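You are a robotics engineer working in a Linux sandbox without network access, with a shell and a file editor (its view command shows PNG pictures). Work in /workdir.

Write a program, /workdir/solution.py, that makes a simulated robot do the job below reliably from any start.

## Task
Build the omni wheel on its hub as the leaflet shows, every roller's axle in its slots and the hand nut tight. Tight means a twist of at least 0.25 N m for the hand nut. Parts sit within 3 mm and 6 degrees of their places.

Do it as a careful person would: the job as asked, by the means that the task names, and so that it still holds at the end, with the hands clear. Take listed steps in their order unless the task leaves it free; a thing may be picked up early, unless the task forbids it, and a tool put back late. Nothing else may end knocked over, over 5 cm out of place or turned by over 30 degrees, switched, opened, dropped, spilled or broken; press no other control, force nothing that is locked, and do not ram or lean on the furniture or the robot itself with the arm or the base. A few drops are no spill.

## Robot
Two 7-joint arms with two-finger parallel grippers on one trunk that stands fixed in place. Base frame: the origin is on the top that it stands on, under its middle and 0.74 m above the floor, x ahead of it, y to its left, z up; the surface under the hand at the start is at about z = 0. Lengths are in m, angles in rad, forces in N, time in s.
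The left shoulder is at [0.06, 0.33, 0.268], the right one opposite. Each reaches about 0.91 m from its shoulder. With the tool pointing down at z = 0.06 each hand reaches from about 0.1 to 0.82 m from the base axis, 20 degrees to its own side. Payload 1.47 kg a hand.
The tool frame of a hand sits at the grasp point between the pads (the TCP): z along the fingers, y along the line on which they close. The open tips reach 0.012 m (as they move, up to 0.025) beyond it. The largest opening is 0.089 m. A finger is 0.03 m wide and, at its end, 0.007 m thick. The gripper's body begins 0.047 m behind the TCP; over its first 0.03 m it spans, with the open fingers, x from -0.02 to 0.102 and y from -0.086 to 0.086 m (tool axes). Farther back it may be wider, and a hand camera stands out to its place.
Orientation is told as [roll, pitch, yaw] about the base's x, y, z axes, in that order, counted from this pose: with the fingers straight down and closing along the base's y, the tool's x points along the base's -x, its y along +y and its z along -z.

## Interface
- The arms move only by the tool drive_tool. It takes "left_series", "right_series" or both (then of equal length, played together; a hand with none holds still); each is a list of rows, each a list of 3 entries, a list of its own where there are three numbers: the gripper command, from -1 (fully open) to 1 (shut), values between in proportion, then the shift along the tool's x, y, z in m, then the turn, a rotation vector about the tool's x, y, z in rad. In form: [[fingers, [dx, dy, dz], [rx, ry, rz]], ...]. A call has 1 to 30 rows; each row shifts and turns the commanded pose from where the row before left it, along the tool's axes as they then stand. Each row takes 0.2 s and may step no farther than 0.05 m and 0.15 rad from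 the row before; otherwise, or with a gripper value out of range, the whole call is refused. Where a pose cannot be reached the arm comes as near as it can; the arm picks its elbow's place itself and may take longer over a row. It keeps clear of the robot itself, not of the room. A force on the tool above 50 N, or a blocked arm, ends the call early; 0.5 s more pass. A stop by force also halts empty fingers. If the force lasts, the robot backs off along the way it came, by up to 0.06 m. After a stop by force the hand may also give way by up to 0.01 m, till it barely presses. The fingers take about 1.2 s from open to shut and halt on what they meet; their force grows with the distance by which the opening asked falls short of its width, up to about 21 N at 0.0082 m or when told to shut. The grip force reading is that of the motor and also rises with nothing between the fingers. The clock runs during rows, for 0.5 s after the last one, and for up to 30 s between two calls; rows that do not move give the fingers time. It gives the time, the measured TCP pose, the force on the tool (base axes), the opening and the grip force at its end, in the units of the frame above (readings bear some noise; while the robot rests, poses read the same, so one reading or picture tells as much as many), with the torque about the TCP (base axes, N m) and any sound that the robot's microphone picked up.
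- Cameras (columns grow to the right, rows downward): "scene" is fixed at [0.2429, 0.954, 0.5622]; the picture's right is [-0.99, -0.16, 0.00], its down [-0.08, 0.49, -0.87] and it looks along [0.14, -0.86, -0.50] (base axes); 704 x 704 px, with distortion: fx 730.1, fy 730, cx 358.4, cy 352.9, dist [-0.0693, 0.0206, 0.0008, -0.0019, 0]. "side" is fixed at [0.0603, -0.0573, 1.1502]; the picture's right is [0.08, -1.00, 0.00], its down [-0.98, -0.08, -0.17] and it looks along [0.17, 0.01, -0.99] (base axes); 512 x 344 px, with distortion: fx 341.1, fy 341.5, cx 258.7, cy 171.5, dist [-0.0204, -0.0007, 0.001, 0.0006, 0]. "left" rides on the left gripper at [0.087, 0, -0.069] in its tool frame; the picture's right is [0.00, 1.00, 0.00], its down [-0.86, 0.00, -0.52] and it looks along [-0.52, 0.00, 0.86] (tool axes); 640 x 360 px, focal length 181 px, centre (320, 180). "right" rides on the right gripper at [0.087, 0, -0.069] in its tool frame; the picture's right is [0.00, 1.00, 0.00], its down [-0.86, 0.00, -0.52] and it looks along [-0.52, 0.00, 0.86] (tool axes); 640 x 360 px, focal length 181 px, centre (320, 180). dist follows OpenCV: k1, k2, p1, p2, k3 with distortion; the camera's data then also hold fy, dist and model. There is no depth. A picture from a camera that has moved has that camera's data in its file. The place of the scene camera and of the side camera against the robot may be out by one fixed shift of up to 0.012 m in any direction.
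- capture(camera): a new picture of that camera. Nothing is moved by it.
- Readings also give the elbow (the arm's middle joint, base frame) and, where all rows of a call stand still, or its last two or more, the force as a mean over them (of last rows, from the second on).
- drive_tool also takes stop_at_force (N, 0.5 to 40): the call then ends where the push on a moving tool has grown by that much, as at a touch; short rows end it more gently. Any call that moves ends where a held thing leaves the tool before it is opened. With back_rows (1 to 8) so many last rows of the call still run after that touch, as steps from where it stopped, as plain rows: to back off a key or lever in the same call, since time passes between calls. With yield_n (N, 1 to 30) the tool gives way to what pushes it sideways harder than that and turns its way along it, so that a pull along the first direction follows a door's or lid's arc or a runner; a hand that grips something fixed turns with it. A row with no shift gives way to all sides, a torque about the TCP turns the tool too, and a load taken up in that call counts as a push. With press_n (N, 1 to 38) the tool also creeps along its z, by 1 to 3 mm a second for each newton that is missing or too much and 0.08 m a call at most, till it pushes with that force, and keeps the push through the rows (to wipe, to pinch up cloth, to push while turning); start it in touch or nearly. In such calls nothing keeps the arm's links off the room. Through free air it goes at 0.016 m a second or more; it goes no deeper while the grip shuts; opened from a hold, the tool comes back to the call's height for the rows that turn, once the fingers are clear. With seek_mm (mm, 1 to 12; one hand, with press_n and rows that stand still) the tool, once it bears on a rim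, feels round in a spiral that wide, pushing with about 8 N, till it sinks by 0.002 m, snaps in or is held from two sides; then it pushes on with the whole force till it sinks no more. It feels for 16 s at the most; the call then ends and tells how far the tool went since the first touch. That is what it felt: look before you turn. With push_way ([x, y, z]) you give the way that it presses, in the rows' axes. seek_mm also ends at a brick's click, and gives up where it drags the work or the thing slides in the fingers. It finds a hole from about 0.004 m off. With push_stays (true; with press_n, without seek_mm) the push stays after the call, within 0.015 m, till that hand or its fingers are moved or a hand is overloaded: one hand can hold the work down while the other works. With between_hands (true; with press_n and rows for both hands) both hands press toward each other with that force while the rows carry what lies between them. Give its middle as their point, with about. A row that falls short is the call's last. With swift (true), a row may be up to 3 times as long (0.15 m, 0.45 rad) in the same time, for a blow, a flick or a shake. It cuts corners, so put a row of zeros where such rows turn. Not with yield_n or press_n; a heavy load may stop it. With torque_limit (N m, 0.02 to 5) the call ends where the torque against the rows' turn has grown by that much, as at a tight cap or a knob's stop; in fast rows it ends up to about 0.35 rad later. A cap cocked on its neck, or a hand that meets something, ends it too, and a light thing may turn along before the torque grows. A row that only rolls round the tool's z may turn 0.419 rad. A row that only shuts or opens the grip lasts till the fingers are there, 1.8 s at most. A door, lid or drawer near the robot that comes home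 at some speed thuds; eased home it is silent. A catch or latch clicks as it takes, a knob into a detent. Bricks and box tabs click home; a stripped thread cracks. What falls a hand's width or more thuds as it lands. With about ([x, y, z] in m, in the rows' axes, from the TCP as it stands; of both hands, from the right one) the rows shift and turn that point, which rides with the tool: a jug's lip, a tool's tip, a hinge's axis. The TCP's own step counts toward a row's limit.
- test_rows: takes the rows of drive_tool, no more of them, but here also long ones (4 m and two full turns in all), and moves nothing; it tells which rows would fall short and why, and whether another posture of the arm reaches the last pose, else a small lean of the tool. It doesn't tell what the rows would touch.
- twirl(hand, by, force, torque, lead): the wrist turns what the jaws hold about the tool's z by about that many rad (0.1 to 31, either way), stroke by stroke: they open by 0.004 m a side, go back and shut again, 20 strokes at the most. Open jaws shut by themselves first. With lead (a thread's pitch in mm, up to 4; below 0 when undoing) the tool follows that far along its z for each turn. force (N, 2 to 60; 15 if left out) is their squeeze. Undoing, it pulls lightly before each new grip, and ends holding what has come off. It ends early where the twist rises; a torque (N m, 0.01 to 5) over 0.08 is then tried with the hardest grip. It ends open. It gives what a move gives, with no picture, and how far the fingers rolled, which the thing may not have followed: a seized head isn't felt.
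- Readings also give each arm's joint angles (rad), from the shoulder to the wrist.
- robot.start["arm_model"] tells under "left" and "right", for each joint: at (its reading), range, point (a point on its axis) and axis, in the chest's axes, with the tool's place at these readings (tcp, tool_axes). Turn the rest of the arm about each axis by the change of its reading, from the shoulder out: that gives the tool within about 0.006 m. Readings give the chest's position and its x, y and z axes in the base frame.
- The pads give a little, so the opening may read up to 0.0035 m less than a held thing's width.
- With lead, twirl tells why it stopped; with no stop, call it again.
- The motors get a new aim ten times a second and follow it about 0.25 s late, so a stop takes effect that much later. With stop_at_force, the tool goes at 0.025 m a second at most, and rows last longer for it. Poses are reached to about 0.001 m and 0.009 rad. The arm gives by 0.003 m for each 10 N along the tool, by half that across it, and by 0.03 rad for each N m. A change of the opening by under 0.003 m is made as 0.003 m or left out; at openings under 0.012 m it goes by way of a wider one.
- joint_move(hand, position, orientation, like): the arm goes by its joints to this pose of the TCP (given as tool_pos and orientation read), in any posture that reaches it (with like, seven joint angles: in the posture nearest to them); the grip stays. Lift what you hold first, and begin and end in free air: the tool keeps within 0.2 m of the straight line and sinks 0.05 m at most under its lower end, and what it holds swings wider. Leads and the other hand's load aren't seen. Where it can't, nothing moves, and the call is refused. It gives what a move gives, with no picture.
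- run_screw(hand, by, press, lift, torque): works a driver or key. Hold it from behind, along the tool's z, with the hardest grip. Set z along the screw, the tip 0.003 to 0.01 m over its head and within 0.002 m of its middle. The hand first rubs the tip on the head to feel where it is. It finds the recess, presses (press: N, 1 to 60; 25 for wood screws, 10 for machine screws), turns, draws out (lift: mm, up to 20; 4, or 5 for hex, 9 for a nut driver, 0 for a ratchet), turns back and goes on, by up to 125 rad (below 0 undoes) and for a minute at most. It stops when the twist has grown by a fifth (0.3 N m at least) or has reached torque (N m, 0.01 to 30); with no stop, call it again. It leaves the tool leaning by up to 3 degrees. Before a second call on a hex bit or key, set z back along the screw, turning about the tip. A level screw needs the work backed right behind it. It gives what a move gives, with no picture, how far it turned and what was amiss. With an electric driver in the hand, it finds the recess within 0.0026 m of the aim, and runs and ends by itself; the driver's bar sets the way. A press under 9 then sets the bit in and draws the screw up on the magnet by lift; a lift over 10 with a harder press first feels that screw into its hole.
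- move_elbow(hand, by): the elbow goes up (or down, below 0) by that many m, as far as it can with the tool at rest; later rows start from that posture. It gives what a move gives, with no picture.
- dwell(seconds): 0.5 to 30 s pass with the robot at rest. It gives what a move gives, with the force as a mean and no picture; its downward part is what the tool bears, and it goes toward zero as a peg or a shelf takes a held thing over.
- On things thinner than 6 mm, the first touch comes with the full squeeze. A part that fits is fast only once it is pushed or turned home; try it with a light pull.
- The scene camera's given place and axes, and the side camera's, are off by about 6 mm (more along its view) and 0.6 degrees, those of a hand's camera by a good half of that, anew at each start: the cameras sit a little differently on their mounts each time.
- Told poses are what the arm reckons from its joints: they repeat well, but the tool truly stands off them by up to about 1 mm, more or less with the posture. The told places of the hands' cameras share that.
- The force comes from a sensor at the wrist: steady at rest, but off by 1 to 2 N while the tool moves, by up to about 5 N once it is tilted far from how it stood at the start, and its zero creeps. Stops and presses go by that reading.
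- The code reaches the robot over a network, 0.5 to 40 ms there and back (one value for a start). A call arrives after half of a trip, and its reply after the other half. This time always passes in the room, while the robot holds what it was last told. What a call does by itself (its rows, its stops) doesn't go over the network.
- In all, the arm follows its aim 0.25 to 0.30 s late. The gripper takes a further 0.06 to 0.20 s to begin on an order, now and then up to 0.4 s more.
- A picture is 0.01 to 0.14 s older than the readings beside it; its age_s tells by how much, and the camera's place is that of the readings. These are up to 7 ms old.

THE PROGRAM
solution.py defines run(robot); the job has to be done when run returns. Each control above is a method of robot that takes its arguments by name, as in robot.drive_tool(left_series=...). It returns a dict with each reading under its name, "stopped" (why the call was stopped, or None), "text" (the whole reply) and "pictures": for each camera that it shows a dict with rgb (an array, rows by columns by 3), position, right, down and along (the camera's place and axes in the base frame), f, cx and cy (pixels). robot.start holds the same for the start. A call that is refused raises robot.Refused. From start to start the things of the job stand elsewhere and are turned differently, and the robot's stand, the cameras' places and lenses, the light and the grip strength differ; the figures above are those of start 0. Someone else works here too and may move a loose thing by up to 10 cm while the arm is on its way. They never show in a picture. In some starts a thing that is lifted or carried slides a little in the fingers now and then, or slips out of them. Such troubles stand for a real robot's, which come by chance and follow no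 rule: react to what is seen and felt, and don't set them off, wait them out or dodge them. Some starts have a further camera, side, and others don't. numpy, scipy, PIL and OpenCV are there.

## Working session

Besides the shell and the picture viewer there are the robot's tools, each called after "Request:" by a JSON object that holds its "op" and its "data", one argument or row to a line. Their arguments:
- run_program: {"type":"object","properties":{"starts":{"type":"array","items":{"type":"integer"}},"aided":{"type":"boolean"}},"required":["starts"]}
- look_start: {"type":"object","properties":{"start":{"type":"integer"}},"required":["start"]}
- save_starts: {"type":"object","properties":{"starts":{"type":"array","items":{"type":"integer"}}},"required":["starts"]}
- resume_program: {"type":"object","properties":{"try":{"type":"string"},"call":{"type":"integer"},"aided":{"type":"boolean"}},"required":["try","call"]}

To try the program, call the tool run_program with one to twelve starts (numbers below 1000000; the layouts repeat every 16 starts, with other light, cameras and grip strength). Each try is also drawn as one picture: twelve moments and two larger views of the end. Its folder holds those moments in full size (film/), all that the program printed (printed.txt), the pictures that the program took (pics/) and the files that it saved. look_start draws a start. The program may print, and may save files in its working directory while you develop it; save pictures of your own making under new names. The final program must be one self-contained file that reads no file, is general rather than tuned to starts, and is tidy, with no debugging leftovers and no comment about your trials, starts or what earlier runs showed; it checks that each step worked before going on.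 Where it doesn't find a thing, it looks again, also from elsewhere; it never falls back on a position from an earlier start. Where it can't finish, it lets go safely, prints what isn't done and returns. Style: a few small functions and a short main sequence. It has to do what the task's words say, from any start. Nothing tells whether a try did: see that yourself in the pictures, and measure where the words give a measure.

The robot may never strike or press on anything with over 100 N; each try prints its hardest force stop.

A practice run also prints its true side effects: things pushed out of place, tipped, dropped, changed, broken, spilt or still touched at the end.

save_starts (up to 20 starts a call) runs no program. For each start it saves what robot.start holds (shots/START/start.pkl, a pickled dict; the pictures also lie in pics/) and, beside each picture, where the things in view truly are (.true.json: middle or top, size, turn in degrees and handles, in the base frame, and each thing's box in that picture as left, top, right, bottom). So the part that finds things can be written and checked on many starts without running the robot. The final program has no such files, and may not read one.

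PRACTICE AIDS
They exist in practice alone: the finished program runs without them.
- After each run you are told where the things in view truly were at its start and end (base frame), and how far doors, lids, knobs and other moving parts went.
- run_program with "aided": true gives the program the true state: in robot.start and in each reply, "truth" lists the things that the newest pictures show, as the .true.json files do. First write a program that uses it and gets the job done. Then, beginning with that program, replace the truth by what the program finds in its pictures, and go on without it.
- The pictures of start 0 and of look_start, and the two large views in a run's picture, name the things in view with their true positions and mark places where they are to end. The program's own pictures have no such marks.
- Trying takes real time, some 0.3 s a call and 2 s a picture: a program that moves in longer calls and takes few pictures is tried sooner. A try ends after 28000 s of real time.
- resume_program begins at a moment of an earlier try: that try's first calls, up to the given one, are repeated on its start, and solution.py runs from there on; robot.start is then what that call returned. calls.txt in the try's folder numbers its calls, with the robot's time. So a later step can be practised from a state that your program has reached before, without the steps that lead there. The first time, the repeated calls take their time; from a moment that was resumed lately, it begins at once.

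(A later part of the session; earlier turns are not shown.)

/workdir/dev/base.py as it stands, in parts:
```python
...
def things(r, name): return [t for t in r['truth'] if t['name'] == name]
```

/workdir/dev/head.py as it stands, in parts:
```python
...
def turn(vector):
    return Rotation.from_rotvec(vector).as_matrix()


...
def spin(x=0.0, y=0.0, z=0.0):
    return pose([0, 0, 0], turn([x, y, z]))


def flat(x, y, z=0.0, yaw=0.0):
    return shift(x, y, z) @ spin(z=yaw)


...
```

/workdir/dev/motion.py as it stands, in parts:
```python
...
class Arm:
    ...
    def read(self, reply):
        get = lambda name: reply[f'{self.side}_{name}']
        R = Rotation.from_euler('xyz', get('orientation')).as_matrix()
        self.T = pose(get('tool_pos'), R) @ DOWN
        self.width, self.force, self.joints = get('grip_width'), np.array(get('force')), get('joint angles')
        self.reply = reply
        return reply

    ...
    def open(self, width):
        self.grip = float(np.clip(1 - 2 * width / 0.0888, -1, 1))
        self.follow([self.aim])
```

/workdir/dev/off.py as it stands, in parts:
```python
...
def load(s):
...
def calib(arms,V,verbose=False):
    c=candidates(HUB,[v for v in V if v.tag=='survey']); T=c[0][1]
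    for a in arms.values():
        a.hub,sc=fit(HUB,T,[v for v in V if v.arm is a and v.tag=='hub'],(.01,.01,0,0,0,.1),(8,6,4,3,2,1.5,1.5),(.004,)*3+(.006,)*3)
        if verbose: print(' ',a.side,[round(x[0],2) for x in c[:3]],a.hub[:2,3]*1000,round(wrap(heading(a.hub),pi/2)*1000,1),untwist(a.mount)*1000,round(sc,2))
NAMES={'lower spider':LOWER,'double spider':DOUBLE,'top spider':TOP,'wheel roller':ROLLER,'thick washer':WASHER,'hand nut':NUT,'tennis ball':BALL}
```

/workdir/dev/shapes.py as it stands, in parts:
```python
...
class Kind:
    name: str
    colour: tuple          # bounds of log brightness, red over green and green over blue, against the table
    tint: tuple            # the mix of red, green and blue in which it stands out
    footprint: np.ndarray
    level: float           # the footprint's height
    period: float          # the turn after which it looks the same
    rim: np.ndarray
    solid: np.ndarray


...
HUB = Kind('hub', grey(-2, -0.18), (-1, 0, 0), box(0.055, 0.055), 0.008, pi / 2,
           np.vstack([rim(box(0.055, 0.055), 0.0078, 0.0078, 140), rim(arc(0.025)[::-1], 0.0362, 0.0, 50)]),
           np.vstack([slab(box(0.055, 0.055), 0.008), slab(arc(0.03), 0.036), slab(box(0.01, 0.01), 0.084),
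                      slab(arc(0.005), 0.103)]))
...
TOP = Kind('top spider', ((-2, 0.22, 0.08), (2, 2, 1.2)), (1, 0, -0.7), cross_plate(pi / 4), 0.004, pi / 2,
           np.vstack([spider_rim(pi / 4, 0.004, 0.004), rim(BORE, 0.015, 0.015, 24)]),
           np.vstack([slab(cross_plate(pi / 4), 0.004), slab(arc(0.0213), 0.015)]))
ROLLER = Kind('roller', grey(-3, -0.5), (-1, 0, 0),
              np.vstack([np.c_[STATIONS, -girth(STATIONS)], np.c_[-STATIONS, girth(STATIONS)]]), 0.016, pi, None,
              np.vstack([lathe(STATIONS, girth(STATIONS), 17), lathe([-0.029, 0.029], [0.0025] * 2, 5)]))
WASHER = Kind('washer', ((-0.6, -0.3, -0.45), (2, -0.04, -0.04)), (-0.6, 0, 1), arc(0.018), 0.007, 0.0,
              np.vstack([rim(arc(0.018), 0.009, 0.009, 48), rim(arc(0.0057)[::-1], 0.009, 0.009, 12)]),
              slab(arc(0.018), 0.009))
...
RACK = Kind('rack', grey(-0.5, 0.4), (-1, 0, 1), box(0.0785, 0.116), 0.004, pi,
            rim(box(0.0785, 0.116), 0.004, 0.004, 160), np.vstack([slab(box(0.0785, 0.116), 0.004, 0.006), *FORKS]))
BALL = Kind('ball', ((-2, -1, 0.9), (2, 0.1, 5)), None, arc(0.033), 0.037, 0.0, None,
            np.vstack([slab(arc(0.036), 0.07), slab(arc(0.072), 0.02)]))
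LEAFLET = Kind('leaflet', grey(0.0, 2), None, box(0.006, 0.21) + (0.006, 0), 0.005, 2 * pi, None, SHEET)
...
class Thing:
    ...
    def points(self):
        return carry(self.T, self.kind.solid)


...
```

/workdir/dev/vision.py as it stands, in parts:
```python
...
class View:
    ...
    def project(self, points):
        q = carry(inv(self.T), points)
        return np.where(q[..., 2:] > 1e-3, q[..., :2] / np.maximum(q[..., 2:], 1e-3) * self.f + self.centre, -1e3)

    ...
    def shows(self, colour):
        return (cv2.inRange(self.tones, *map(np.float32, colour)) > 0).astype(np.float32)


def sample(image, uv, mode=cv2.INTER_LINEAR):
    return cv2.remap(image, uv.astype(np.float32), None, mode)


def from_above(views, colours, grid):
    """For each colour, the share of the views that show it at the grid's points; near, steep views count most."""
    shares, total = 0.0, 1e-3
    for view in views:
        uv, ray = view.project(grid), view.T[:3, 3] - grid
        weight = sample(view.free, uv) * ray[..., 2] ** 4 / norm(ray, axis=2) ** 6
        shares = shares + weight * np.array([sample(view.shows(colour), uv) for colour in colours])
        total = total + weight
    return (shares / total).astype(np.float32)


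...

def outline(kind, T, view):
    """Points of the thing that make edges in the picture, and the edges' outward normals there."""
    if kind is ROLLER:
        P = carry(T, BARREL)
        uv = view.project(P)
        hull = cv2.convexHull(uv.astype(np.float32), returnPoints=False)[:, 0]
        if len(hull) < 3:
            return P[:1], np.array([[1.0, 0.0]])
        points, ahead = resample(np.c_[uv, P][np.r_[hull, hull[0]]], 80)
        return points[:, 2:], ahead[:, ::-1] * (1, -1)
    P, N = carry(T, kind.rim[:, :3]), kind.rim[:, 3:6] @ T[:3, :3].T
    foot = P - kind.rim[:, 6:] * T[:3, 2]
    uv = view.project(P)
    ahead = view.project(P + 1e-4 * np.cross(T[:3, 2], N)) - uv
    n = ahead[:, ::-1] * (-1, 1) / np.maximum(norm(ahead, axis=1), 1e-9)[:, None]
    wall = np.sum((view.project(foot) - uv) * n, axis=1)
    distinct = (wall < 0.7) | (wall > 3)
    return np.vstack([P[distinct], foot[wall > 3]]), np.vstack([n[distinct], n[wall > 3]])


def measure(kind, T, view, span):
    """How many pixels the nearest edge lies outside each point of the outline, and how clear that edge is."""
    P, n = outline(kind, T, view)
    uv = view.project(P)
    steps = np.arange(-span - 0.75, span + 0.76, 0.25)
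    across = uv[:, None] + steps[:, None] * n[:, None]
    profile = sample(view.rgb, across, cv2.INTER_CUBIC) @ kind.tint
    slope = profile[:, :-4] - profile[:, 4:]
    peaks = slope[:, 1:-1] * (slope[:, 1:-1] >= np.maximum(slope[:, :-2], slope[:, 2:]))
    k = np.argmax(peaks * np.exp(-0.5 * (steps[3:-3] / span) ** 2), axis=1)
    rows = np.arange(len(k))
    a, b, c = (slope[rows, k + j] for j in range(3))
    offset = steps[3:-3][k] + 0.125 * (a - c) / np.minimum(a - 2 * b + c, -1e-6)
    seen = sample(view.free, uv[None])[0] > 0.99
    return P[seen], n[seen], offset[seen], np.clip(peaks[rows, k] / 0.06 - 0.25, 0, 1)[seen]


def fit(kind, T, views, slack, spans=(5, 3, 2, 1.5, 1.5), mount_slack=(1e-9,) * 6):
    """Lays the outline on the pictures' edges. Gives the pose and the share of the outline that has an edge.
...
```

View /workdir/v/a.png

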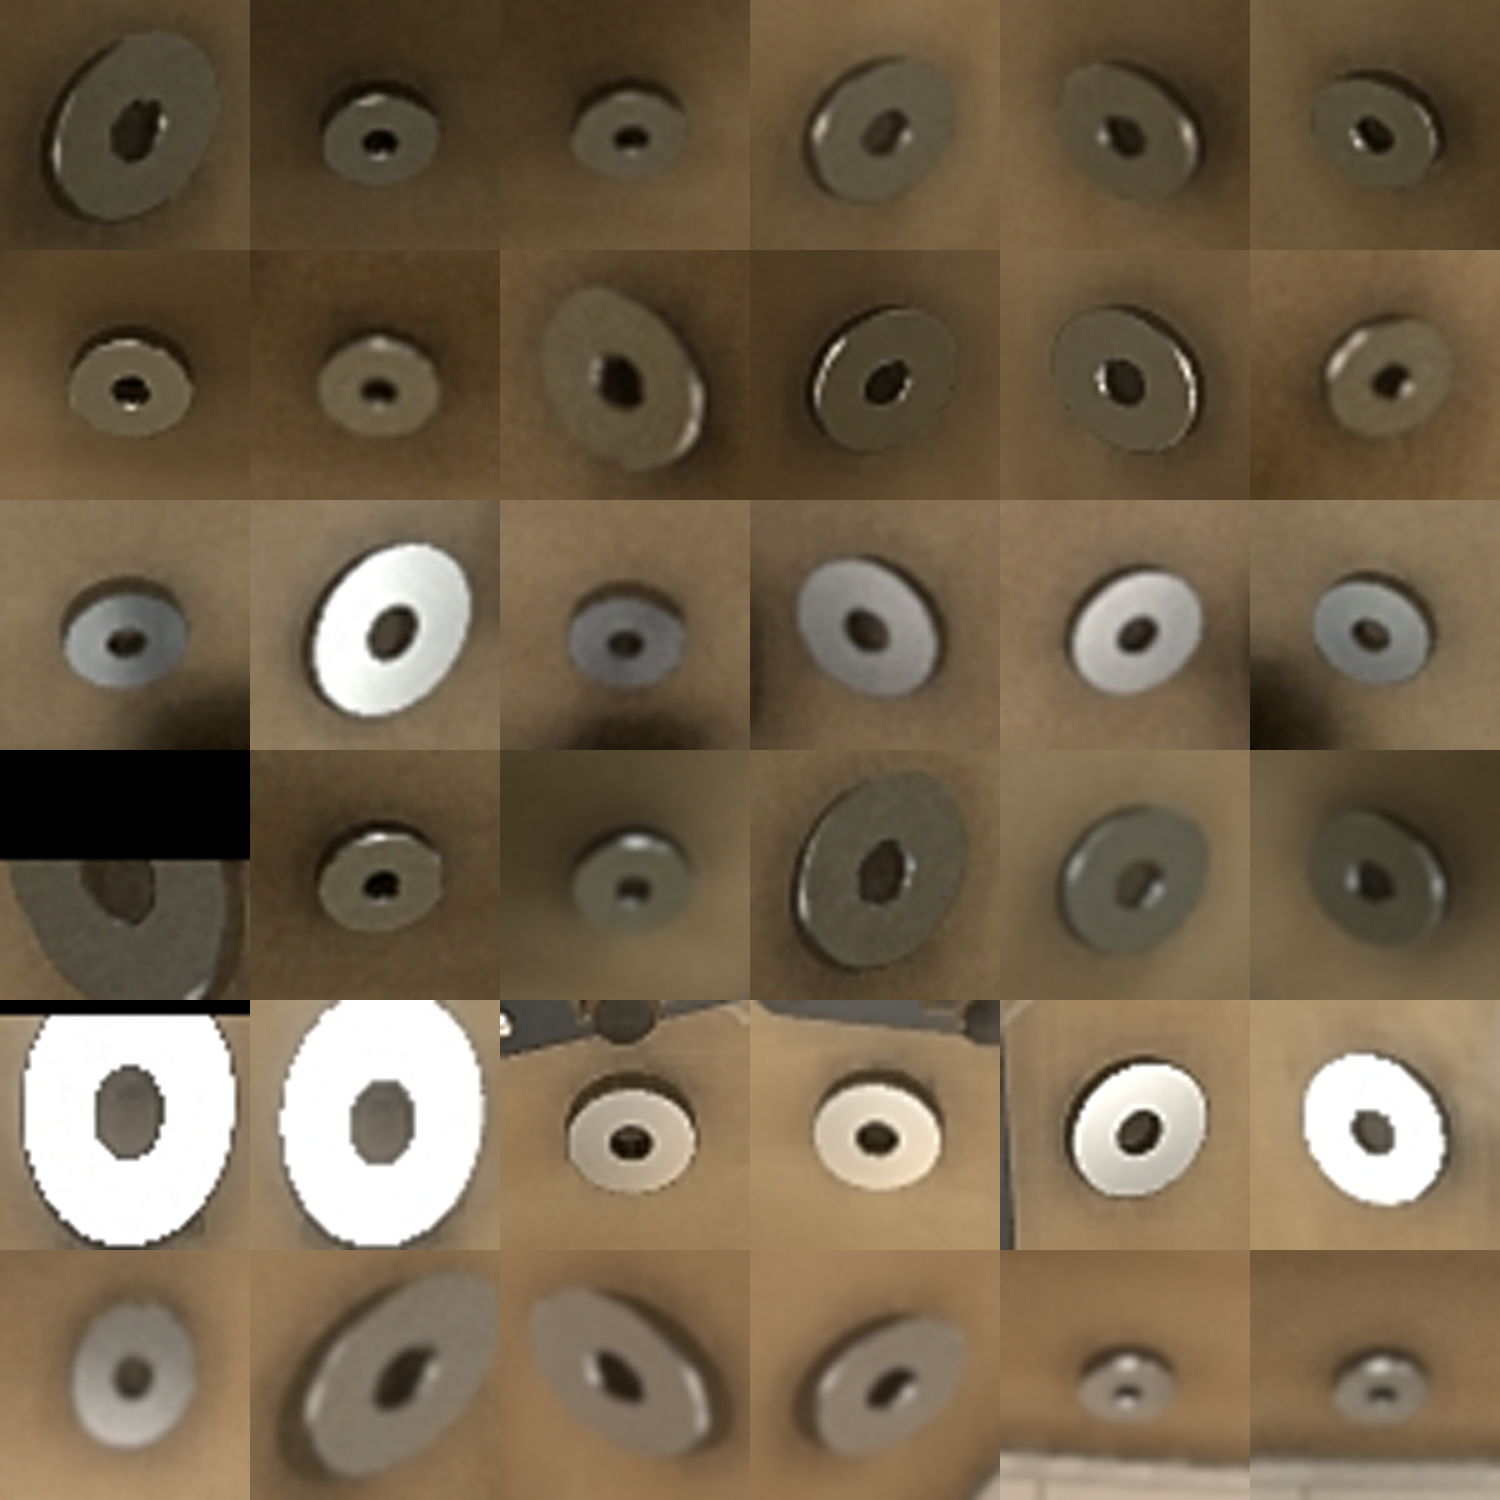

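```bash
cd /workdir; python - <<'E'
s=open('dev/shapes.py').read()
s=s.replace("((-0.6, -0.3, -0.45), (2, -0.04, -0.04)), (-0.6, 0, 1)","((-0.7, -0.3, -0.5), (2, -0.04, 0.15)), None")
s=s.replace("    tint: tuple            # the mix of red, green and blue in which it stands out","    tint: tuple            # the mix of red, green and blue in which it stands out; None for bare metal")
open('dev/shapes.py','w').write(s)
s=open('dev/vision.py').read()
s=s.replace("""        return (cv2.inRange(self.tones, *map(np.float32, colour)) > 0).astype(np.float32)
""","""        low, high = np.float32(colour)
        within = np.minimum(self.tones - low, high - self.tones) / np.float32([0.15, 0.08, 0.1])
        return np.clip(within.min(axis=2) + 0.5, 0, 1)
""")
a=s.index("def from_above"); b=s.index("def outline")
s=s[:a]+'''def worth(view, points):
    """How much a view tells about these places: near, steep views tell most."""
    ray = view.T[:3, 3] - points
    return sample(view.free, view.project(points)) * ray[..., 2] ** 4 / norm(ray, axis=2) ** 6


def from_above(views, colour, grid):
    """The share of the views that show the colour at the grid's points."""
    weights = [worth(view, grid) for view in views]
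    shown = [w * sample(view.shows(colour), view.project(grid)) for w, view in zip(weights, views)]
    return np.float32(sum(shown) / (sum(weights) + 0.01))


def stencil(kind, yaw, step):
    """A kernel that takes the mean over a footprint less the mean over a band round it."""
    n = int(norm(kind.footprint, axis=1).max() / step) + 8
    corners = kind.footprint @ turn([0, 0, yaw])[:2, :2].T / step + n
    inside = cv2.fillPoly(np.zeros((2 * n + 1,) * 2, np.uint8), [np.int32(corners[:, ::-1] * 16)], 1, shift=4)
    distance = cv2.distanceTransform(1 - inside, cv2.DIST_L2, 5)
    band = (distance > 1) & (distance <= 5)
    return np.float32(inside / inside.sum() - band / band.sum())


def candidates(kind, views, known=(), centre=(0.33, 0.0), half=(0.34, 0.7), step=0.002):
    """Scores and poses, best first, where the views show the kind's footprint in its colour, off the known things."""
    corner = np.subtract(centre, half)
    x, y = np.mgrid[0:2 * half[0]:step, 0:2 * half[1]:step] + corner[:, None, None]
    shown = from_above(views, kind.colour, np.dstack([x, y, np.full_like(x, kind.level)]))
    yaws = np.arange(-0.2, 0.2, 0.02) if kind is LEAFLET else np.arange(0, kind.period or 0.1, pi / 24)
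    scores = [cv2.filter2D(shown, -1, stencil(kind, yaw, step), borderType=cv2.BORDER_CONSTANT) for yaw in yaws]
    best, which = np.max(scores, axis=0), np.argmax(scores, axis=0)
    for thing in known:
        cells = np.int32((thing.points()[:, :2] - corner) / step)
        cv2.fillConvexPoly(best, cv2.convexHull(cells[:, ::-1].copy()), 0)
    peaks = np.argwhere((best >= cv2.dilate(best, np.ones((11, 11)))) & (best > 0.2))
    found = [(best[i, j], flat(x[i, j], y[i, j], 0.0145 * (kind is ROLLER), yaws[which[i, j]])) for i, j in peaks]
    return sorted(found, key=lambda pair: -pair[0])


'''+s[b:]
s=s.replace("""    profile = sample(view.rgb, across, cv2.INTER_CUBIC) @ kind.tint
    slope = profile[:, :-4] - profile[:, 4:]
""","""    profile = sample(view.rgb, across, cv2.INTER_CUBIC)
    change = profile[:, :-4] - profile[:, 4:]
    slope = change @ kind.tint if kind.tint else 0.6 * norm(change, axis=2)
""")
s+='''
def refine(kind, T, views):
    """Fits a thing that lies about at T in the views that show it best."""
    views = sorted(views, key=lambda view: -worth(view, T[None, None, :3, 3])[0, 0])[:4]
    slack = (0.006, 0.006, 0.005, 0, 0.15, 0.3) if kind is ROLLER else (0.006, 0.006, 0.001, 0.01, 0.01, 0.3)
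    return max((fit(kind, T @ spin(z=yaw), views, slack) for yaw in {0, kind.period / 2}), key=lambda pair: pair[1])


def find(kind, views, known=(), count=1, **region):
    """The clearest things of this kind, as many as count at the most."""
    found = []
    for score, T in candidates(kind, views, known, **region)[:count + 5]:
        T, share = refine(kind, T, views) if kind.rim is not None or kind is ROLLER else (T, 1.0)
        found.append((score * share, score, share, Thing(kind, T)))
    return sorted(found, key=lambda f: -f[0])

'''
open('dev/vision.py','w').write(s)
E
cat > /tmp/a.py <<'E'
exec(open('dev/off.py').read())
for s in range(16,32):
    arms,V,tr=load(s); t0=time.time(); calib(arms,V)
    known=[Thing(HUB,arms['left'].hub)]
    for n,k in [('leaf',LEAFLET),('rack',RACK)]+list(NAMES.items()):
        c=find(k,V,[t for t in known if t.kind in (HUB,LEAFLET) or k is WASHER],8 if k is ROLLER else 1); tt=np.array([t['centre'][:2] for t in tr if t['name']==n]+[[9,9]])
        out=[]
        known+=[x[3] for x in c[:8 if k is ROLLER else 1]]
        for _,sc,sh,th in c[:(9 if k is ROLLER else 2)]:
            T=th.T; d=norm(tt-T[:2,3],axis=1).min()
            out.append(f'{sc*100:.0f}/{sh*100:.0f}:{d*1000:.1f}' if d<.02 else f'{sc*100:.0f}/{sh*100:.0f}@({T[0,3]:.2f},{T[1,3]:.2f})')
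        print(s,n[:3],' '.join(out),end=' | ' if k not in (TOP,BALL) else '\n')
print(time.time()-t0)
E
python /tmp/a.py
```

```text
16 lea 53/100@(0.59,0.07) 31/100@(0.66,-0.04) | 16 rac 89/90@(0.37,-0.24) 43/57@(0.40,-0.20) | 16 low 82/70:1.0 30/16@(0.25,0.19) | 16 dou 64/88:0.6 34/21@(0.47,0.16) | 16 top 82/82:0.4 30/24@(0.45,0.46)
16 whe 77/97:0.5 75/97:0.7 80/89:0.2 76/87:0.8 67/97:0.3 69/94:0.7 65/95:0.5 64/95:0.4 32/34@(0.17,0.67) | 16 thi 78/72:0.4 45/24@(0.19,0.68) | 16 han 74/65:0.4 22/26@(0.46,0.40) | 16 ten 69/100:2.0
17 lea 39/100@(0.61,-0.11) 30/100@(0.66,-0.23) | 17 rac 84/76@(0.37,-0.38) 51/28@(0.08,0.62) | 17 low 79/70:1.0 30/17@(0.15,-0.07) | 17 dou 60/88:0.9 29/22@(0.45,0.03) | 17 top 88/71:1.0 30/19@(0.39,0.18)
17 whe 81/85:0.7 72/93:1.3 77/82:0.8 71/77:1.4 69/73:2.1 59/77:1.1 63/71:0.6 54/81:2.7 41/28@(0.11,0.64) | 17 thi 71/65:2.4 44/23@(0.65,0.11) | 17 han 81/65:1.3 | 17 ten 65/100:4.1
18 lea 35/100@(0.62,0.00) 32/100@(0.65,-0.10) | 18 rac 83/77@(0.37,-0.19) 67/39@(0.37,-0.15) | 18 low 80/72:2.7 29/20@(0.11,0.19) | 18 dou 65/85:1.0 31/20@(0.45,0.17) | 18 top 79/60:1.4 28/17@(0.41,0.43)
18 whe 79/82:1.7 72/82:1.8 63/88:1.0 78/70:2.4 66/78:1.0 65/64:0.9 53/76:1.1 57/68:0.9 | 18 thi 68/58:0.3 35/44@(0.12,-0.31) | 18 han 81/50:1.2 27/27@(0.45,0.42) | 18 ten 67/100:1.0
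19 lea 44/100@(0.59,0.30) 27/100@(0.65,0.43) | 19 rac 90/78@(0.36,0.02) 44/33@(0.33,0.05) | 19 low 77/61:0.8 29/14@(0.28,0.42) | 19 dou 65/90:1.3 30/20@(0.41,0.37) | 19 top 85/80:1.2 30/18@(0.49,0.53)
19 whe 78/84:0.8 68/94:1.1 64/96:0.9 67/91:1.0 64/93:0.9 67/88:0.8 75/74:2.3 76/67:1.6 | 19 thi 74/71:0.5 39/48@(0.12,-0.31) | 19 han 82/61:1.4 | 19 ten 51/100:4.1 47/100:19.1
20 lea 51/100@(0.53,0.06) 36/100@(0.66,-0.04) | 20 rac 78/75@(0.31,-0.18) 60/40@(0.31,-0.15) | 20 low 81/64:1.7 30/14@(0.17,0.22) | 20 dou 56/89:0.5 37/11@(0.64,-0.16) | 20 top 87/89:0.4 31/18@(0.40,0.50)
20 whe 76/95:1.2 71/91:0.5 66/95:2.3 69/89:1.2 63/95:0.7 64/93:0.7 67/85:0.7 35/46:5.8 34/25@(0.05,0.70) | 20 thi 76/88:1.2 52/18@(0.65,-0.20) | 20 han 80/61:1.2 | 20 ten 64/100:2.0
21 lea 51/100@(0.58,0.07) 31/100@(0.66,-0.06) | 21 rac 79/90@(0.37,-0.19) 57/46@(0.37,-0.15) | 21 low 80/65:1.0 30/16@(0.20,0.21) | 21 dou 65/85:1.1 29/21@(0.47,0.18) | 21 top 84/94:0.9 30/19@(0.43,0.30)
21 whe 77/85:1.1 76/82:0.8 68/90:0.9 57/98:0.7 58/90:1.0 55/96:1.2 62/80:1.1 36/25:6.5 21/27@(0.37,-0.27) | 21 thi 75/75:2.2 38/42@(0.05,-0.28) | 21 han 82/59:1.6 | 21 ten 67/100:1.0
22 lea 53/100@(0.55,0.14) 32/100@(0.66,0.09) | 22 rac 83/91@(0.31,-0.13) 38/48@(0.35,-0.17) | 22 low 82/70:0.3 30/20@(0.03,0.16) | 22 dou 69/87:0.6 40/15@(0.65,0.38) | 22 top 91/86:1.0 30/16@(0.35,0.53)
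22 whe 82/88:0.8 79/91:0.2 76/90:0.6 76/88:0.7 71/90:0.2 74/86:0.6 63/91:0.8 63/83:0.1 24/11@(0.00,0.01) | 22 thi 70/59:0.3 36/37@(0.05,-0.28) | 22 han 86/83:0.3 | 22 ten 56/100:4.0
23 lea 46/100@(0.59,0.09) 28/100@(0.65,0.18) | 23 rac 86/74@(0.37,-0.18) 40/32@(0.40,-0.22) | 23 low 81/63:0.2 31/16@(0.20,0.25) | 23 dou 64/88:1.5 29/20@(0.41,0.24) | 23 top 82/79:1.3 30/19@(0.55,0.42)
23 whe 69/94:1.5 71/91:0.8 65/99:1.4 70/86:1.9 63/94:0.4 63/94:1.1 65/81:2.0 64/81:1.5 20/21@(0.37,-0.27) | 23 thi 69/67:2.3 35/37@(0.11,-0.34) | 23 han 81/58:1.1 | 23 ten 63/100:3.0
24 lea 51/100@(0.54,0.04) 33/100@(0.66,0.13) | 24 rac 87/92@(0.31,-0.13) 42/26@(0.28,-0.17) | 24 low 79/73:0.8 29/18@(0.40,0.18) | 24 dou 69/86:1.3 31/17@(0.42,0.34) | 24 top 83/84:1.5 30/18@(0.47,0.49)
24 whe 76/90:1.2 71/93:0.3 71/90:1.8 67/95:0.8 81/77:0.6 62/96:0.4 73/72:1.0 51/97:1.0 20/15@(0.01,0.01) | 24 thi 66/88:0.5 39/41@(0.05,-0.28) | 24 han 81/65:1.0 27/20@(0.45,0.43) | 24 ten 63/100:3.2
25 lea 47/100@(0.60,0.03) 29/100@(0.66,-0.10) | 25 rac 88/79@(0.36,-0.19) 42/33@(0.40,-0.22) | 25 low 78/76:0.5 30/16@(0.21,0.17) | 25 dou 68/82:1.0 29/19@(0.44,0.26) | 25 top 86/88:0.8 30/20@(0.44,0.50)
25 whe 80/93:1.9 75/96:1.5 70/97:1.2 67/95:1.3 65/90:1.9 78/73:1.5 64/87:1.5 70/77:1.1 25/15@(0.33,-0.22) | 25 thi 66/92:1.1 35/38@(0.07,-0.29) | 25 han 78/63:1.9 | 25 ten 69/100:3.2
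26 lea 49/100@(0.60,0.05) 28/100@(0.65,0.17) | 26 rac 88/93@(0.36,-0.19) 64/54@(0.37,-0.15) | 26 low 80/66:0.8 29/18@(0.17,0.19) | 26 dou 62/82:0.2 28/19@(0.47,0.13) | 26 top 82/90:1.0 29/19@(0.41,0.38)
26 whe 73/98:0.7 68/98:0.8 76/82:0.7 80/77:1.3 68/89:1.0 59/96:0.7 69/81:0.5 70/79:1.1 22/30@(0.37,-0.28) | 26 thi 78/69:1.1 36/47@(0.12,-0.31) | 26 han 82/60:1.0 21/17@(0.45,0.40) | 26 ten 70/100:1.0
27 lea 42/100@(0.59,-0.12) 38/100@(0.59,-0.07) | 27 rac 91/79@(0.36,-0.28) 44/57@(0.40,-0.25) | 27 low 81/75:1.5 30/18@(0.15,0.08) | 27 dou 66/89:0.6 27/24@(0.45,0.09) | 27 top 88/86:0.2 30/19@(0.54,0.32)
27 whe 80/97:1.4 82/92:0.7 78/95:0.2 74/96:0.5 74/94:0.6 71/97:0.5 65/98:0.4 51/100:0.4 37/33@(0.20,0.61) | 27 thi 78/72:0.8 54/19@(0.65,-0.34) | 27 han 82/59:0.5 | 27 ten 59/100:1.4
28 lea 45/100@(0.61,0.19) 27/100@(0.65,0.28) | 28 rac 87/91@(0.37,-0.08) | 28 low 81/69:1.2 29/17@(0.15,0.21) | 28 dou 64/80:0.8 30/16@(0.40,0.35) | 28 top 83/83:0.1 30/20@(0.44,0.53)
28 whe 71/86:0.7 63/92:1.5 68/82:1.2 77/71:0.2 76/69:1.0 81/63:1.7 66/63:1.1 39/94:1.8 | 28 thi 70/64:1.4 33/46@(0.11,-0.30) | 28 han 74/54:1.4 | 28 ten 57/100:3.0
29 lea 44/100@(0.60,-0.02) 43/100@(0.60,0.00) | 29 rac 82/75@(0.37,-0.28) 36/46@(0.40,-0.32) | 29 low 80/70:1.9 29/23@(0.12,0.15) | 29 dou 63/81:0.3 31/23@(0.45,0.08) | 29 top 85/79:0.4 30/19@(0.44,0.27)
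29 whe 77/91:1.6 77/90:0.2 70/97:0.6 60/89:0.7 75/68:1.1 74/63:1.2 65/66:0.6 43/89:0.2 30/25@(0.17,0.63) | 29 thi 40/86:0.6 41/27@(0.17,0.68) | 29 han 78/52:1.0 | 29 ten 64/100:3.2
30 lea 50/100@(0.58,0.06) 27/100@(0.66,0.13) | 30 rac 83/75@(0.36,-0.13) 60/43@(0.36,-0.10) | 30 low 83/71:0.9 30/14@(0.25,0.25) | 30 dou 61/87:1.0 31/20@(0.45,0.28) | 30 top 82/72:0.6 28/20@(0.44,0.47)
30 whe 77/97:1.5 79/90:1.2 77/91:0.8 82/84:0.5 82/82:0.3 75/86:0.8 73/76:0.7 72/75:0.6 23/27@(0.37,-0.22) | 30 thi 78/82:0.2 36/38@(0.05,-0.28) | 30 han 76/61:0.9 | 30 ten 65/100:2.0
31 lea 46/100@(0.61,0.07) 30/100@(0.65,-0.01) | 31 rac 83/59@(0.36,-0.18) 59/35@(0.36,-0.15) | 31 low 76/75:1.6 28/19@(0.16,0.16) | 31 dou 68/84:1.1 28/20@(0.46,0.24) | 31 top 84/91:0.4 30/20@(0.40,0.39)
31 whe 74/91:0.2 75/88:0.5 60/89:2.7 70/76:1.8 60/68:1.2 66/56:0.8 67/50:1.8 54/59:0.8 24/30@(0.36,-0.27) | 31 thi 86/65:0.4 35/34@(0.05,-0.28) | 31 han 80/67:0.9 | 31 ten 65/100:1.0
6.662029504776001
```

```bash
cd /workdir; cat dev/e4.py; cat runs/006_start0/printed.txt | head -70; cat dev/e5.py;  cat runs/007_start0/printed.txt | head -70
```

```text
def run(robot):
    L, Rr = Arm(robot, 'left'), Arm(robot, 'right')
    np.set_printoptions(suppress=True, precision=2, linewidth=200)
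    L.go([0.36, 0.18, 0.15], down(1.0))
    L.go([0.36, 0.18, 0.15], down(0.5))
    log = []
    def seq(tag, rowsets, **k):
        print(tag)
        for rows in rowsets:
            r = L.drive([[L.grip, list(a), list(b)] for a, b in rows], **k)
            log.append((tag, rows, L.p.copy(), r['left_orientation'], r['left_joint angles']))
            print(L.p * 1000, np.array(r['left_orientation']) * 1000)
    Z = [0, 0, 0]
    seq('x 0.15', [[([0.00015, 0, 0], Z)]] * 30)
    seq('rz 0.002', [[(Z, [0, 0, 0.002])]] * 16)
    seq('rx 0.002', [[(Z, [0.002, 0, 0])]] * 10)
    seq('there and back', [[([0.003, 0.003, -0.003], Z), ([-0.003, -0.003, 0.003], Z)]] * 8)
    seq('there and back hold', [[([0.003, 0.003, -0.003], Z), ([-0.003, -0.003, 0.003], Z), (Z, Z), (Z, Z), (Z, Z)]] * 5)
    seq('there and back z', [[([0., 0., -0.02], Z), ([0., 0., 0.02], Z)]] * 6)
    pickle.dump(log, open('log.pkl', 'wb'))
left go [0.36 0.18 0.15] err [ 0.2  0.4 -0.2] [ 0.01 -0.01 -0.  ] []
left go [0.36 0.18 0.15] err [0.5 0.1 0.3] [-0.01  0.01  0.  ] []
x 0.15
[360.4 180.1 150.3] [  0.   9. 504.]
[360.4 180.1 150.2] [  0.   9. 504.]
[360.4 180.1 150.2] [  0.   9. 504.]
[360.4 180.1 150.2] [  0.   9. 504.]
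[359.3 180.1 150.3] [  0.   9. 504.]
[359.4 180.2 150.3] [  0.   9. 504.]
[359.4 180.2 150.3] [  0.   9. 504.]
[359.4 180.2 150.3] [  0.   9. 504.]
[359.4 180.2 150.3] [  0.   9. 504.]
[359.4 180.2 150.3] [  0.   9. 504.]
[359.4 180.2 150.3] [  0.   9. 504.]
[359.4 180.2 150.3] [  0.   9. 504.]
[359.4 180.2 150.3] [  0.   9. 504.]
[359.4 180.2 150.3] [  0.   9. 504.]
[358.6 178.6 150. ] [  0.   9. 503.]
[358.7 178.7 150.1] [  0.   9. 504.]
[358.7 178.7 150.1] [  0.   9. 504.]
[358.7 178.7 150.1] [  0.   9. 504.]
[358.7 178.7 150.1] [  0.   9. 504.]
[358.7 178.7 150.1] [  0.   9. 504.]
[358.7 178.7 150.1] [  0.   9. 504.]
[358.7 178.7 150.1] [  0.   9. 504.]
[358.7 178.7 150.1] [  0.   9. 504.]
[358.7 178.7 150.1] [  0.   9. 504.]
[358.6 178.7 150.1] [  0.   9. 504.]
[357.3 178.7 150.2] [  0.   9. 503.]
[357.4 178.7 150.3] [  0.   9. 504.]
[357.4 178.7 150.2] [  0.   9. 504.]
[357.4 178.7 150.2] [  0.   9. 504.]
[357.4 178.7 150.2] [  0.   9. 504.]
rz 0.002
[357.4 178.7 150.2] [  0.   9. 504.]
[357.4 178.7 150.2] [  0.   9. 496.]
[357.4 178.7 150.2] [  0.   9. 496.]
[357.4 178.7 150.2] [  0.   9. 496.]
[357.4 178.7 150.2] [  0.   9. 496.]
[357.4 178.7 150.2] [ -2.   9. 487.]
[357.4 178.7 150.2] [  0.   9. 487.]
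[357.4 178.7 150.2] [  0.   9. 487.]
[357.4 178.7 150.2] [  0.   9. 487.]
[357.4 178.7 150.2] [  0.   9. 487.]
[357.4 178.7 150.1] [ -2.   9. 477.]
[357.4 178.7 150.1] [ -2.   9. 478.]
[357.4 178.7 150.1] [ -2.   9. 478.]
[357.4 178.7 150.1] [ -2.   9. 478.]
[357.4 178.7 150.1] [ -2.   8. 468.]
[357.4 178.7 150.1] [ -2.   8. 469.]
rx 0.002
[357.4 178.7 150.1] [ -2.   8. 469.]
[357.4 178.7 150.1] [ -2.   8. 469.]
[357.4 178.7 150.1] [ -2.   8. 469.]
[357.2 178.8 150. ] [-12.   3. 470.]
[357.2 178.8 150.1] [-12.   3. 470.]
[357.2 178.8 150.1] [-12.   3. 470.]
[357.2 178.8 150.1] [-12.   3. 470.]
[357.4 178.9 150.1] [-21.   6. 470.]
[357.2 178.9 150.1] [-21.   6. 470.]
[357.2 178.9 150. ] [-21.   6. 470.]
there and back
[357.6 178.9 150.4] [-20.   6. 470.]
[357.3 178.8 149.8] [-20.   6. 470.]
[357.5 178.8 150.2] [-20.   6. 470.]
[357.3 178.8 149.9] [-20.   6. 468.]
[356.9 178.7 149.8] [-20.   6. 470.]
[357.3 178.7 149.9] [-20.   6. 470.]
[357.8 177.9 150.1] [-19.   7. 470.]
[357.2 178.7 149.6] [-21.   5. 470.]
def run(robot):
    import time
    L, Rr = Arm(robot, 'left'), Arm(robot, 'right')
    Rr.go([0.3, -0.55, 0.3], down(-1.8))
    Rr.go([0.05, -0.68, 0.3], down(-3.2))
    L.go([0.38, 0.2, 0.25], down(1.5))
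    L.go([0.38, 0.2, 0.25], down(2.75))
    print(L.r['text'])
    res = {}
    t0 = time.time()
    for x in (0.06, 0.12, 0.18, 0.24, 0.3, 0.45, 0.58):
        for y in (-0.4, -0.33, -0.25, -0.15, -0.08, 0.0, 0.08, 0.15, 0.22, 0.33, 0.45, 0.56):
            az = np.arctan2(y - 0.33, x - 0.06)
            for rel in (0.6, 1.6, 3.14, 4.7, 5.7):
                yaw = az + rel
                rows = []; p, R = L.p, L.R
                for q, Q in (([(x + 0.38) / 2 + 0.04, (y + .2) / 2, 0.2], down((yaw + 2.75) / 2)), ([x, y, 0.17], down(yaw)), ([x, y, 0.035], down(yaw))):
                    rows.append([0.2, (R.T @ (np.array(q) - p)).tolist(), Rot.from_matrix(R.T @ Q).as_rotvec().tolist()]); p, R = np.array(q), Q
                r = robot.test_rows(left_series=rows)
                res[x, y, rel] = r['text']
    print(time.time() - t0)
    pickle.dump(res, open('log.pkl', 'wb'))
right go [ 0.3  -0.55  0.3 ] err [0.2 0.2 0.4] [-0.002  0.003  0.002] []
right go [ 0.05 -0.68  0.3 ] err [-0.9  0.  -1.2] [ 0.002 -0.007  0.001] []
left go [0.38 0.2  0.25] err [0.4 0.8 0.2] [-0.002  0.    -0.001] []
left go [0.38 0.2  0.25] err [-0.2 -0.8  0.1] [ 0.001 -0.003 -0.001] []
time: 11.1
left_tool_pos: [0.3798, 0.1992, 0.2501]
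left_orientation: [-0.002, 0.002, 2.749]
left_force: [0.0, 0.0, 0.2]
left_ft_torque: [0.01, 0.0, 0.0]
left_grip_width: 0.0888
left_grasp_force: 0.0
left_joint angles: [-0.194, -0.506, 0.497, 2.393, 0.25, 1.211, -0.23]
left_elbow: [-0.035, 0.2858, 0.5471]
right_tool_pos: [0.0496, -0.6796, 0.2987]
right_orientation: [-0.002, 0.005, 3.088]
right_force: [0.0, 0.1, -0.1]
right_ft_torque: [-0.02, 0.0, 0.0]
right_grip_width: 0.0888
right_grasp_force: 0.1
right_joint angles: [-0.22, -0.96, -0.908, 2.201, -0.7, 1.639, -0.857]
right_elbow: [-0.1651, -0.322, 0.463]
left joints allow a turn about the tool's z of: [3.142, -4.189]
chest position: [0.0002, 0.0, 0.268]
chest axes: [[1.0, 0.0, 0.0], [0.0, 1.0, 0.0], [0.0, 0.0, 1.0]]
326.4214906692505
```

```bash
cd /workdir; cat dev/e6.py; cut -c1-260 runs/008_start0/printed.txt | head -60; head -c 2500 runs/005_start0/printed.txt
```

```text
def run(robot):
    L, Rr = Arm(robot, 'left'), Arm(robot, 'right')
    Rr.go([0.3, -0.55, 0.3], down(-1.8))
    Rr.go([0.15, -0.68, 0.3], down(-3.2))
    L.go([0.38, 0.2, 0.25], down(1.5))
    L.go([0.38, 0.2, 0.25], down(2.75))
    res = {}
    for az in (0.0, -1.0):
      for rad in (0.085, 0.105, 0.13, 0.16, 0.19):
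        for lean in (0.15, 0.3, 0.45, 0.6):
            for rel in (0.8, 1.57, 2.4, 3.14, 4.7):
                yaw = az + rel
                u = np.array([np.cos(az), np.sin(az), 0]); t = np.cross([0, 0, 1], u)
                Q = Rot.from_rotvec(t * lean).as_matrix() @ down(yaw)
                g = np.array([0.06, 0.33, 0.033]) + u * rad
                rows = []; p, R = L.p, L.R
                for q, Q in (([0.06, 0.33, 0.2] + u * 0.3, down((yaw + 2.75) / 2)), (g - Q[:, 2] * 0.13, Q), (g, Q)):
                    rows.append([0.2, (R.T @ (np.array(q) - p)).tolist(), Rot.from_matrix(R.T @ Q).as_rotvec().tolist()]); p, R = np.array(q), Q
                r = robot.test_rows(left_series=rows)
                res[az, rad, lean, rel] = r['text']
    pickle.dump(res, open('log.pkl', 'wb'))
right go [ 0.3  -0.55  0.3 ] err [0.2 0.2 0.4] [-0.002  0.003  0.002] []
right go [ 0.15 -0.68  0.3 ] err [-0.7 -0.2 -1.4] [ 0.004 -0.     0.001] []
left go [0.38 0.2  0.25] err [0.4 0.6 0.3] [-0.002  0.     0.003] []
left go [0.38 0.2  0.25] err [-0.5 -0.3 -0.1] [0.001 0.002 0.001] []
left go [0.36 0.18 0.15] err [ 0.2  0.4 -0.2] [ 0.005 -0.005 -0.001] []
left go [0.36 0.18 0.15] err [ 0.3  0.1 -0.6] [0.    0.002 0.   ] []
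rel [0 0 0] {} got [-0.1     0.     -0.0002] [ 0.006  0.    -3.   ] 5.1 [0.0, 0.0, 0.1]
rel [0 0 0] {} got [0.1    0.0003 0.0002] [0. 0. 0.] 5.9 [0.1, 0.1, 0.2]
rel [0 0 0] {} got [-0.1    -0.0003 -0.0002] [0. 0. 0.] 6.6 [-0.1, 0.1, 0.2]
rel [0.2 0.  0. ] {} got [0. 0. 0.] [0. 0. 0.] 7.4 [0.0, 0.1, 0.0]
rel [0.2 0.  0. ] {} got [0. 0. 0.] [0. 0. 0.] 8.2 [-0.1, 0.1, 0.0]
rel [0.2 0.  0. ] {} got [ 1.1011 -0.2967 -0.0978] [0. 0. 0.] 8.9 [0.0, 0.0, 0.1]
rel [0.2 0.  0. ] {} got [-0.1    -0.0003 -0.0002] [0. 0. 0.] 9.7 [-0.1, 0.1, 0.0]
rel [0.2 0.  0. ] {} got [0.1    0.0003 0.0002] [0. 0. 0.] 10.4 [0.0, 0.0, 0.2]
rel [0.2 0.  0. ] {} got [0. 0. 0.] [0. 0. 0.] 11.2 [-0.2, 0.0, 0.3]
rel [0.  0.5 0. ] {} got [0.0964 1.2003 0.0002] [0. 0. 0.] 12.0 [-0.1, 0.1, 0.2]
rel [0.  0.5 0. ] {} got [ 0.0003 -0.1     0.    ] [0. 0. 0.] 12.7 [0.0, 0.0, 0.2]
rel [0.  0.5 0. ] {} got [0.1966 1.0006 0.2004] [0. 0. 0.] 13.5 [0.0, 0.1, 0.0]
rel [0.  0.5 0. ] {} got [0. 0. 0.] [0. 0. 0.] 14.2 [-0.1, 0.0, 0.1]
rel [0.  0.5 0. ] {} got [0.0991 0.3003 0.0002] [-0.002 -0.     1.   ] 15.0 [-0.1, -0.1, 0.1]
rel [0.  0.5 0. ] {} got [ 0.0988  0.7002 -0.0998] [ 0.002  0.    -1.   ] 15.8 [-0.1, -0.2, 0.1]
rel [0. 0. 1.] {} got [0.0976 0.0003 1.2002] [0. 0. 0.] 16.5 [-0.3, 0.0, 0.0]
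rel [0. 0. 1.] {} got [ 0.0003 -0.1     0.    ] [0. 0. 0.] 17.3 [0.0, 0.1, 0.1]
rel [0. 0. 1.] {} got [-0.102  -0.0003  0.9998] [0. 0. 0.] 18.1 [0.0, 0.1, 0.4]
rel [0. 0. 1.] {} got [-0.0025  0.1     1.1   ] [0. 0. 0.] 18.8 [-0.1, 0.0, 0.3]
rel [0. 0. 3.] {'stop_at_force': 3} got [-0.1071  0.0997  3.3998] [0. 0. 0.] 19.6 [-0.2, 0.0, 0.2]
rel [0. 0. 3.] {'stop_at_force': 3} got [-0.1066 -0.2003  3.5998] [0. 0. 0.] 20.3 [-0.2, 0.1, 0.4]
rel [0. 0. 3.] {'stop_at_force': 3} got [-0.0047  0.1     2.2   ] [0. 0. 0.] 21.1 [-0.1, 0.0, 0.2]
rel [0. 0. 3.] {'stop_at_force': 3} got [0.0938 0.0003 3.1002] [0. 0. 0.] 21.9 [-0.2, -0.1, 0.2]
rel [ 0.  0. -6.] {} got [ 0.312   0.2009 -6.2994] [0. 0. 0.] 23.0 [0.1, -0.1, 0.1]
rel [ 0.  0. -6.] {} got [-0.2891 -0.1009 -5.3006] [0. 0. 0.] 24.2 [-0.2, 0.1, 0.1]
rel [ 0.  0. -6.] {} got [ 0.0128  0.     -6.4   ] [0. 0. 0.] 25.4 [-0.2, -0.2, 0.1]
rel [ 0.  0. -6.] {} got [ 0.1129 -0.0997 -6.2998] [ 2. -0. -0.] 26.5 [0.0, -0.1, 0.2]
rel [0 0 0] {} got [0.0988 0.2009 0.2998] [-2.  0.  0.] 27.9 [-0.2, 0.0, 0.0]
rel [0 0 0] {} got [ 0.0002  0.     -
```

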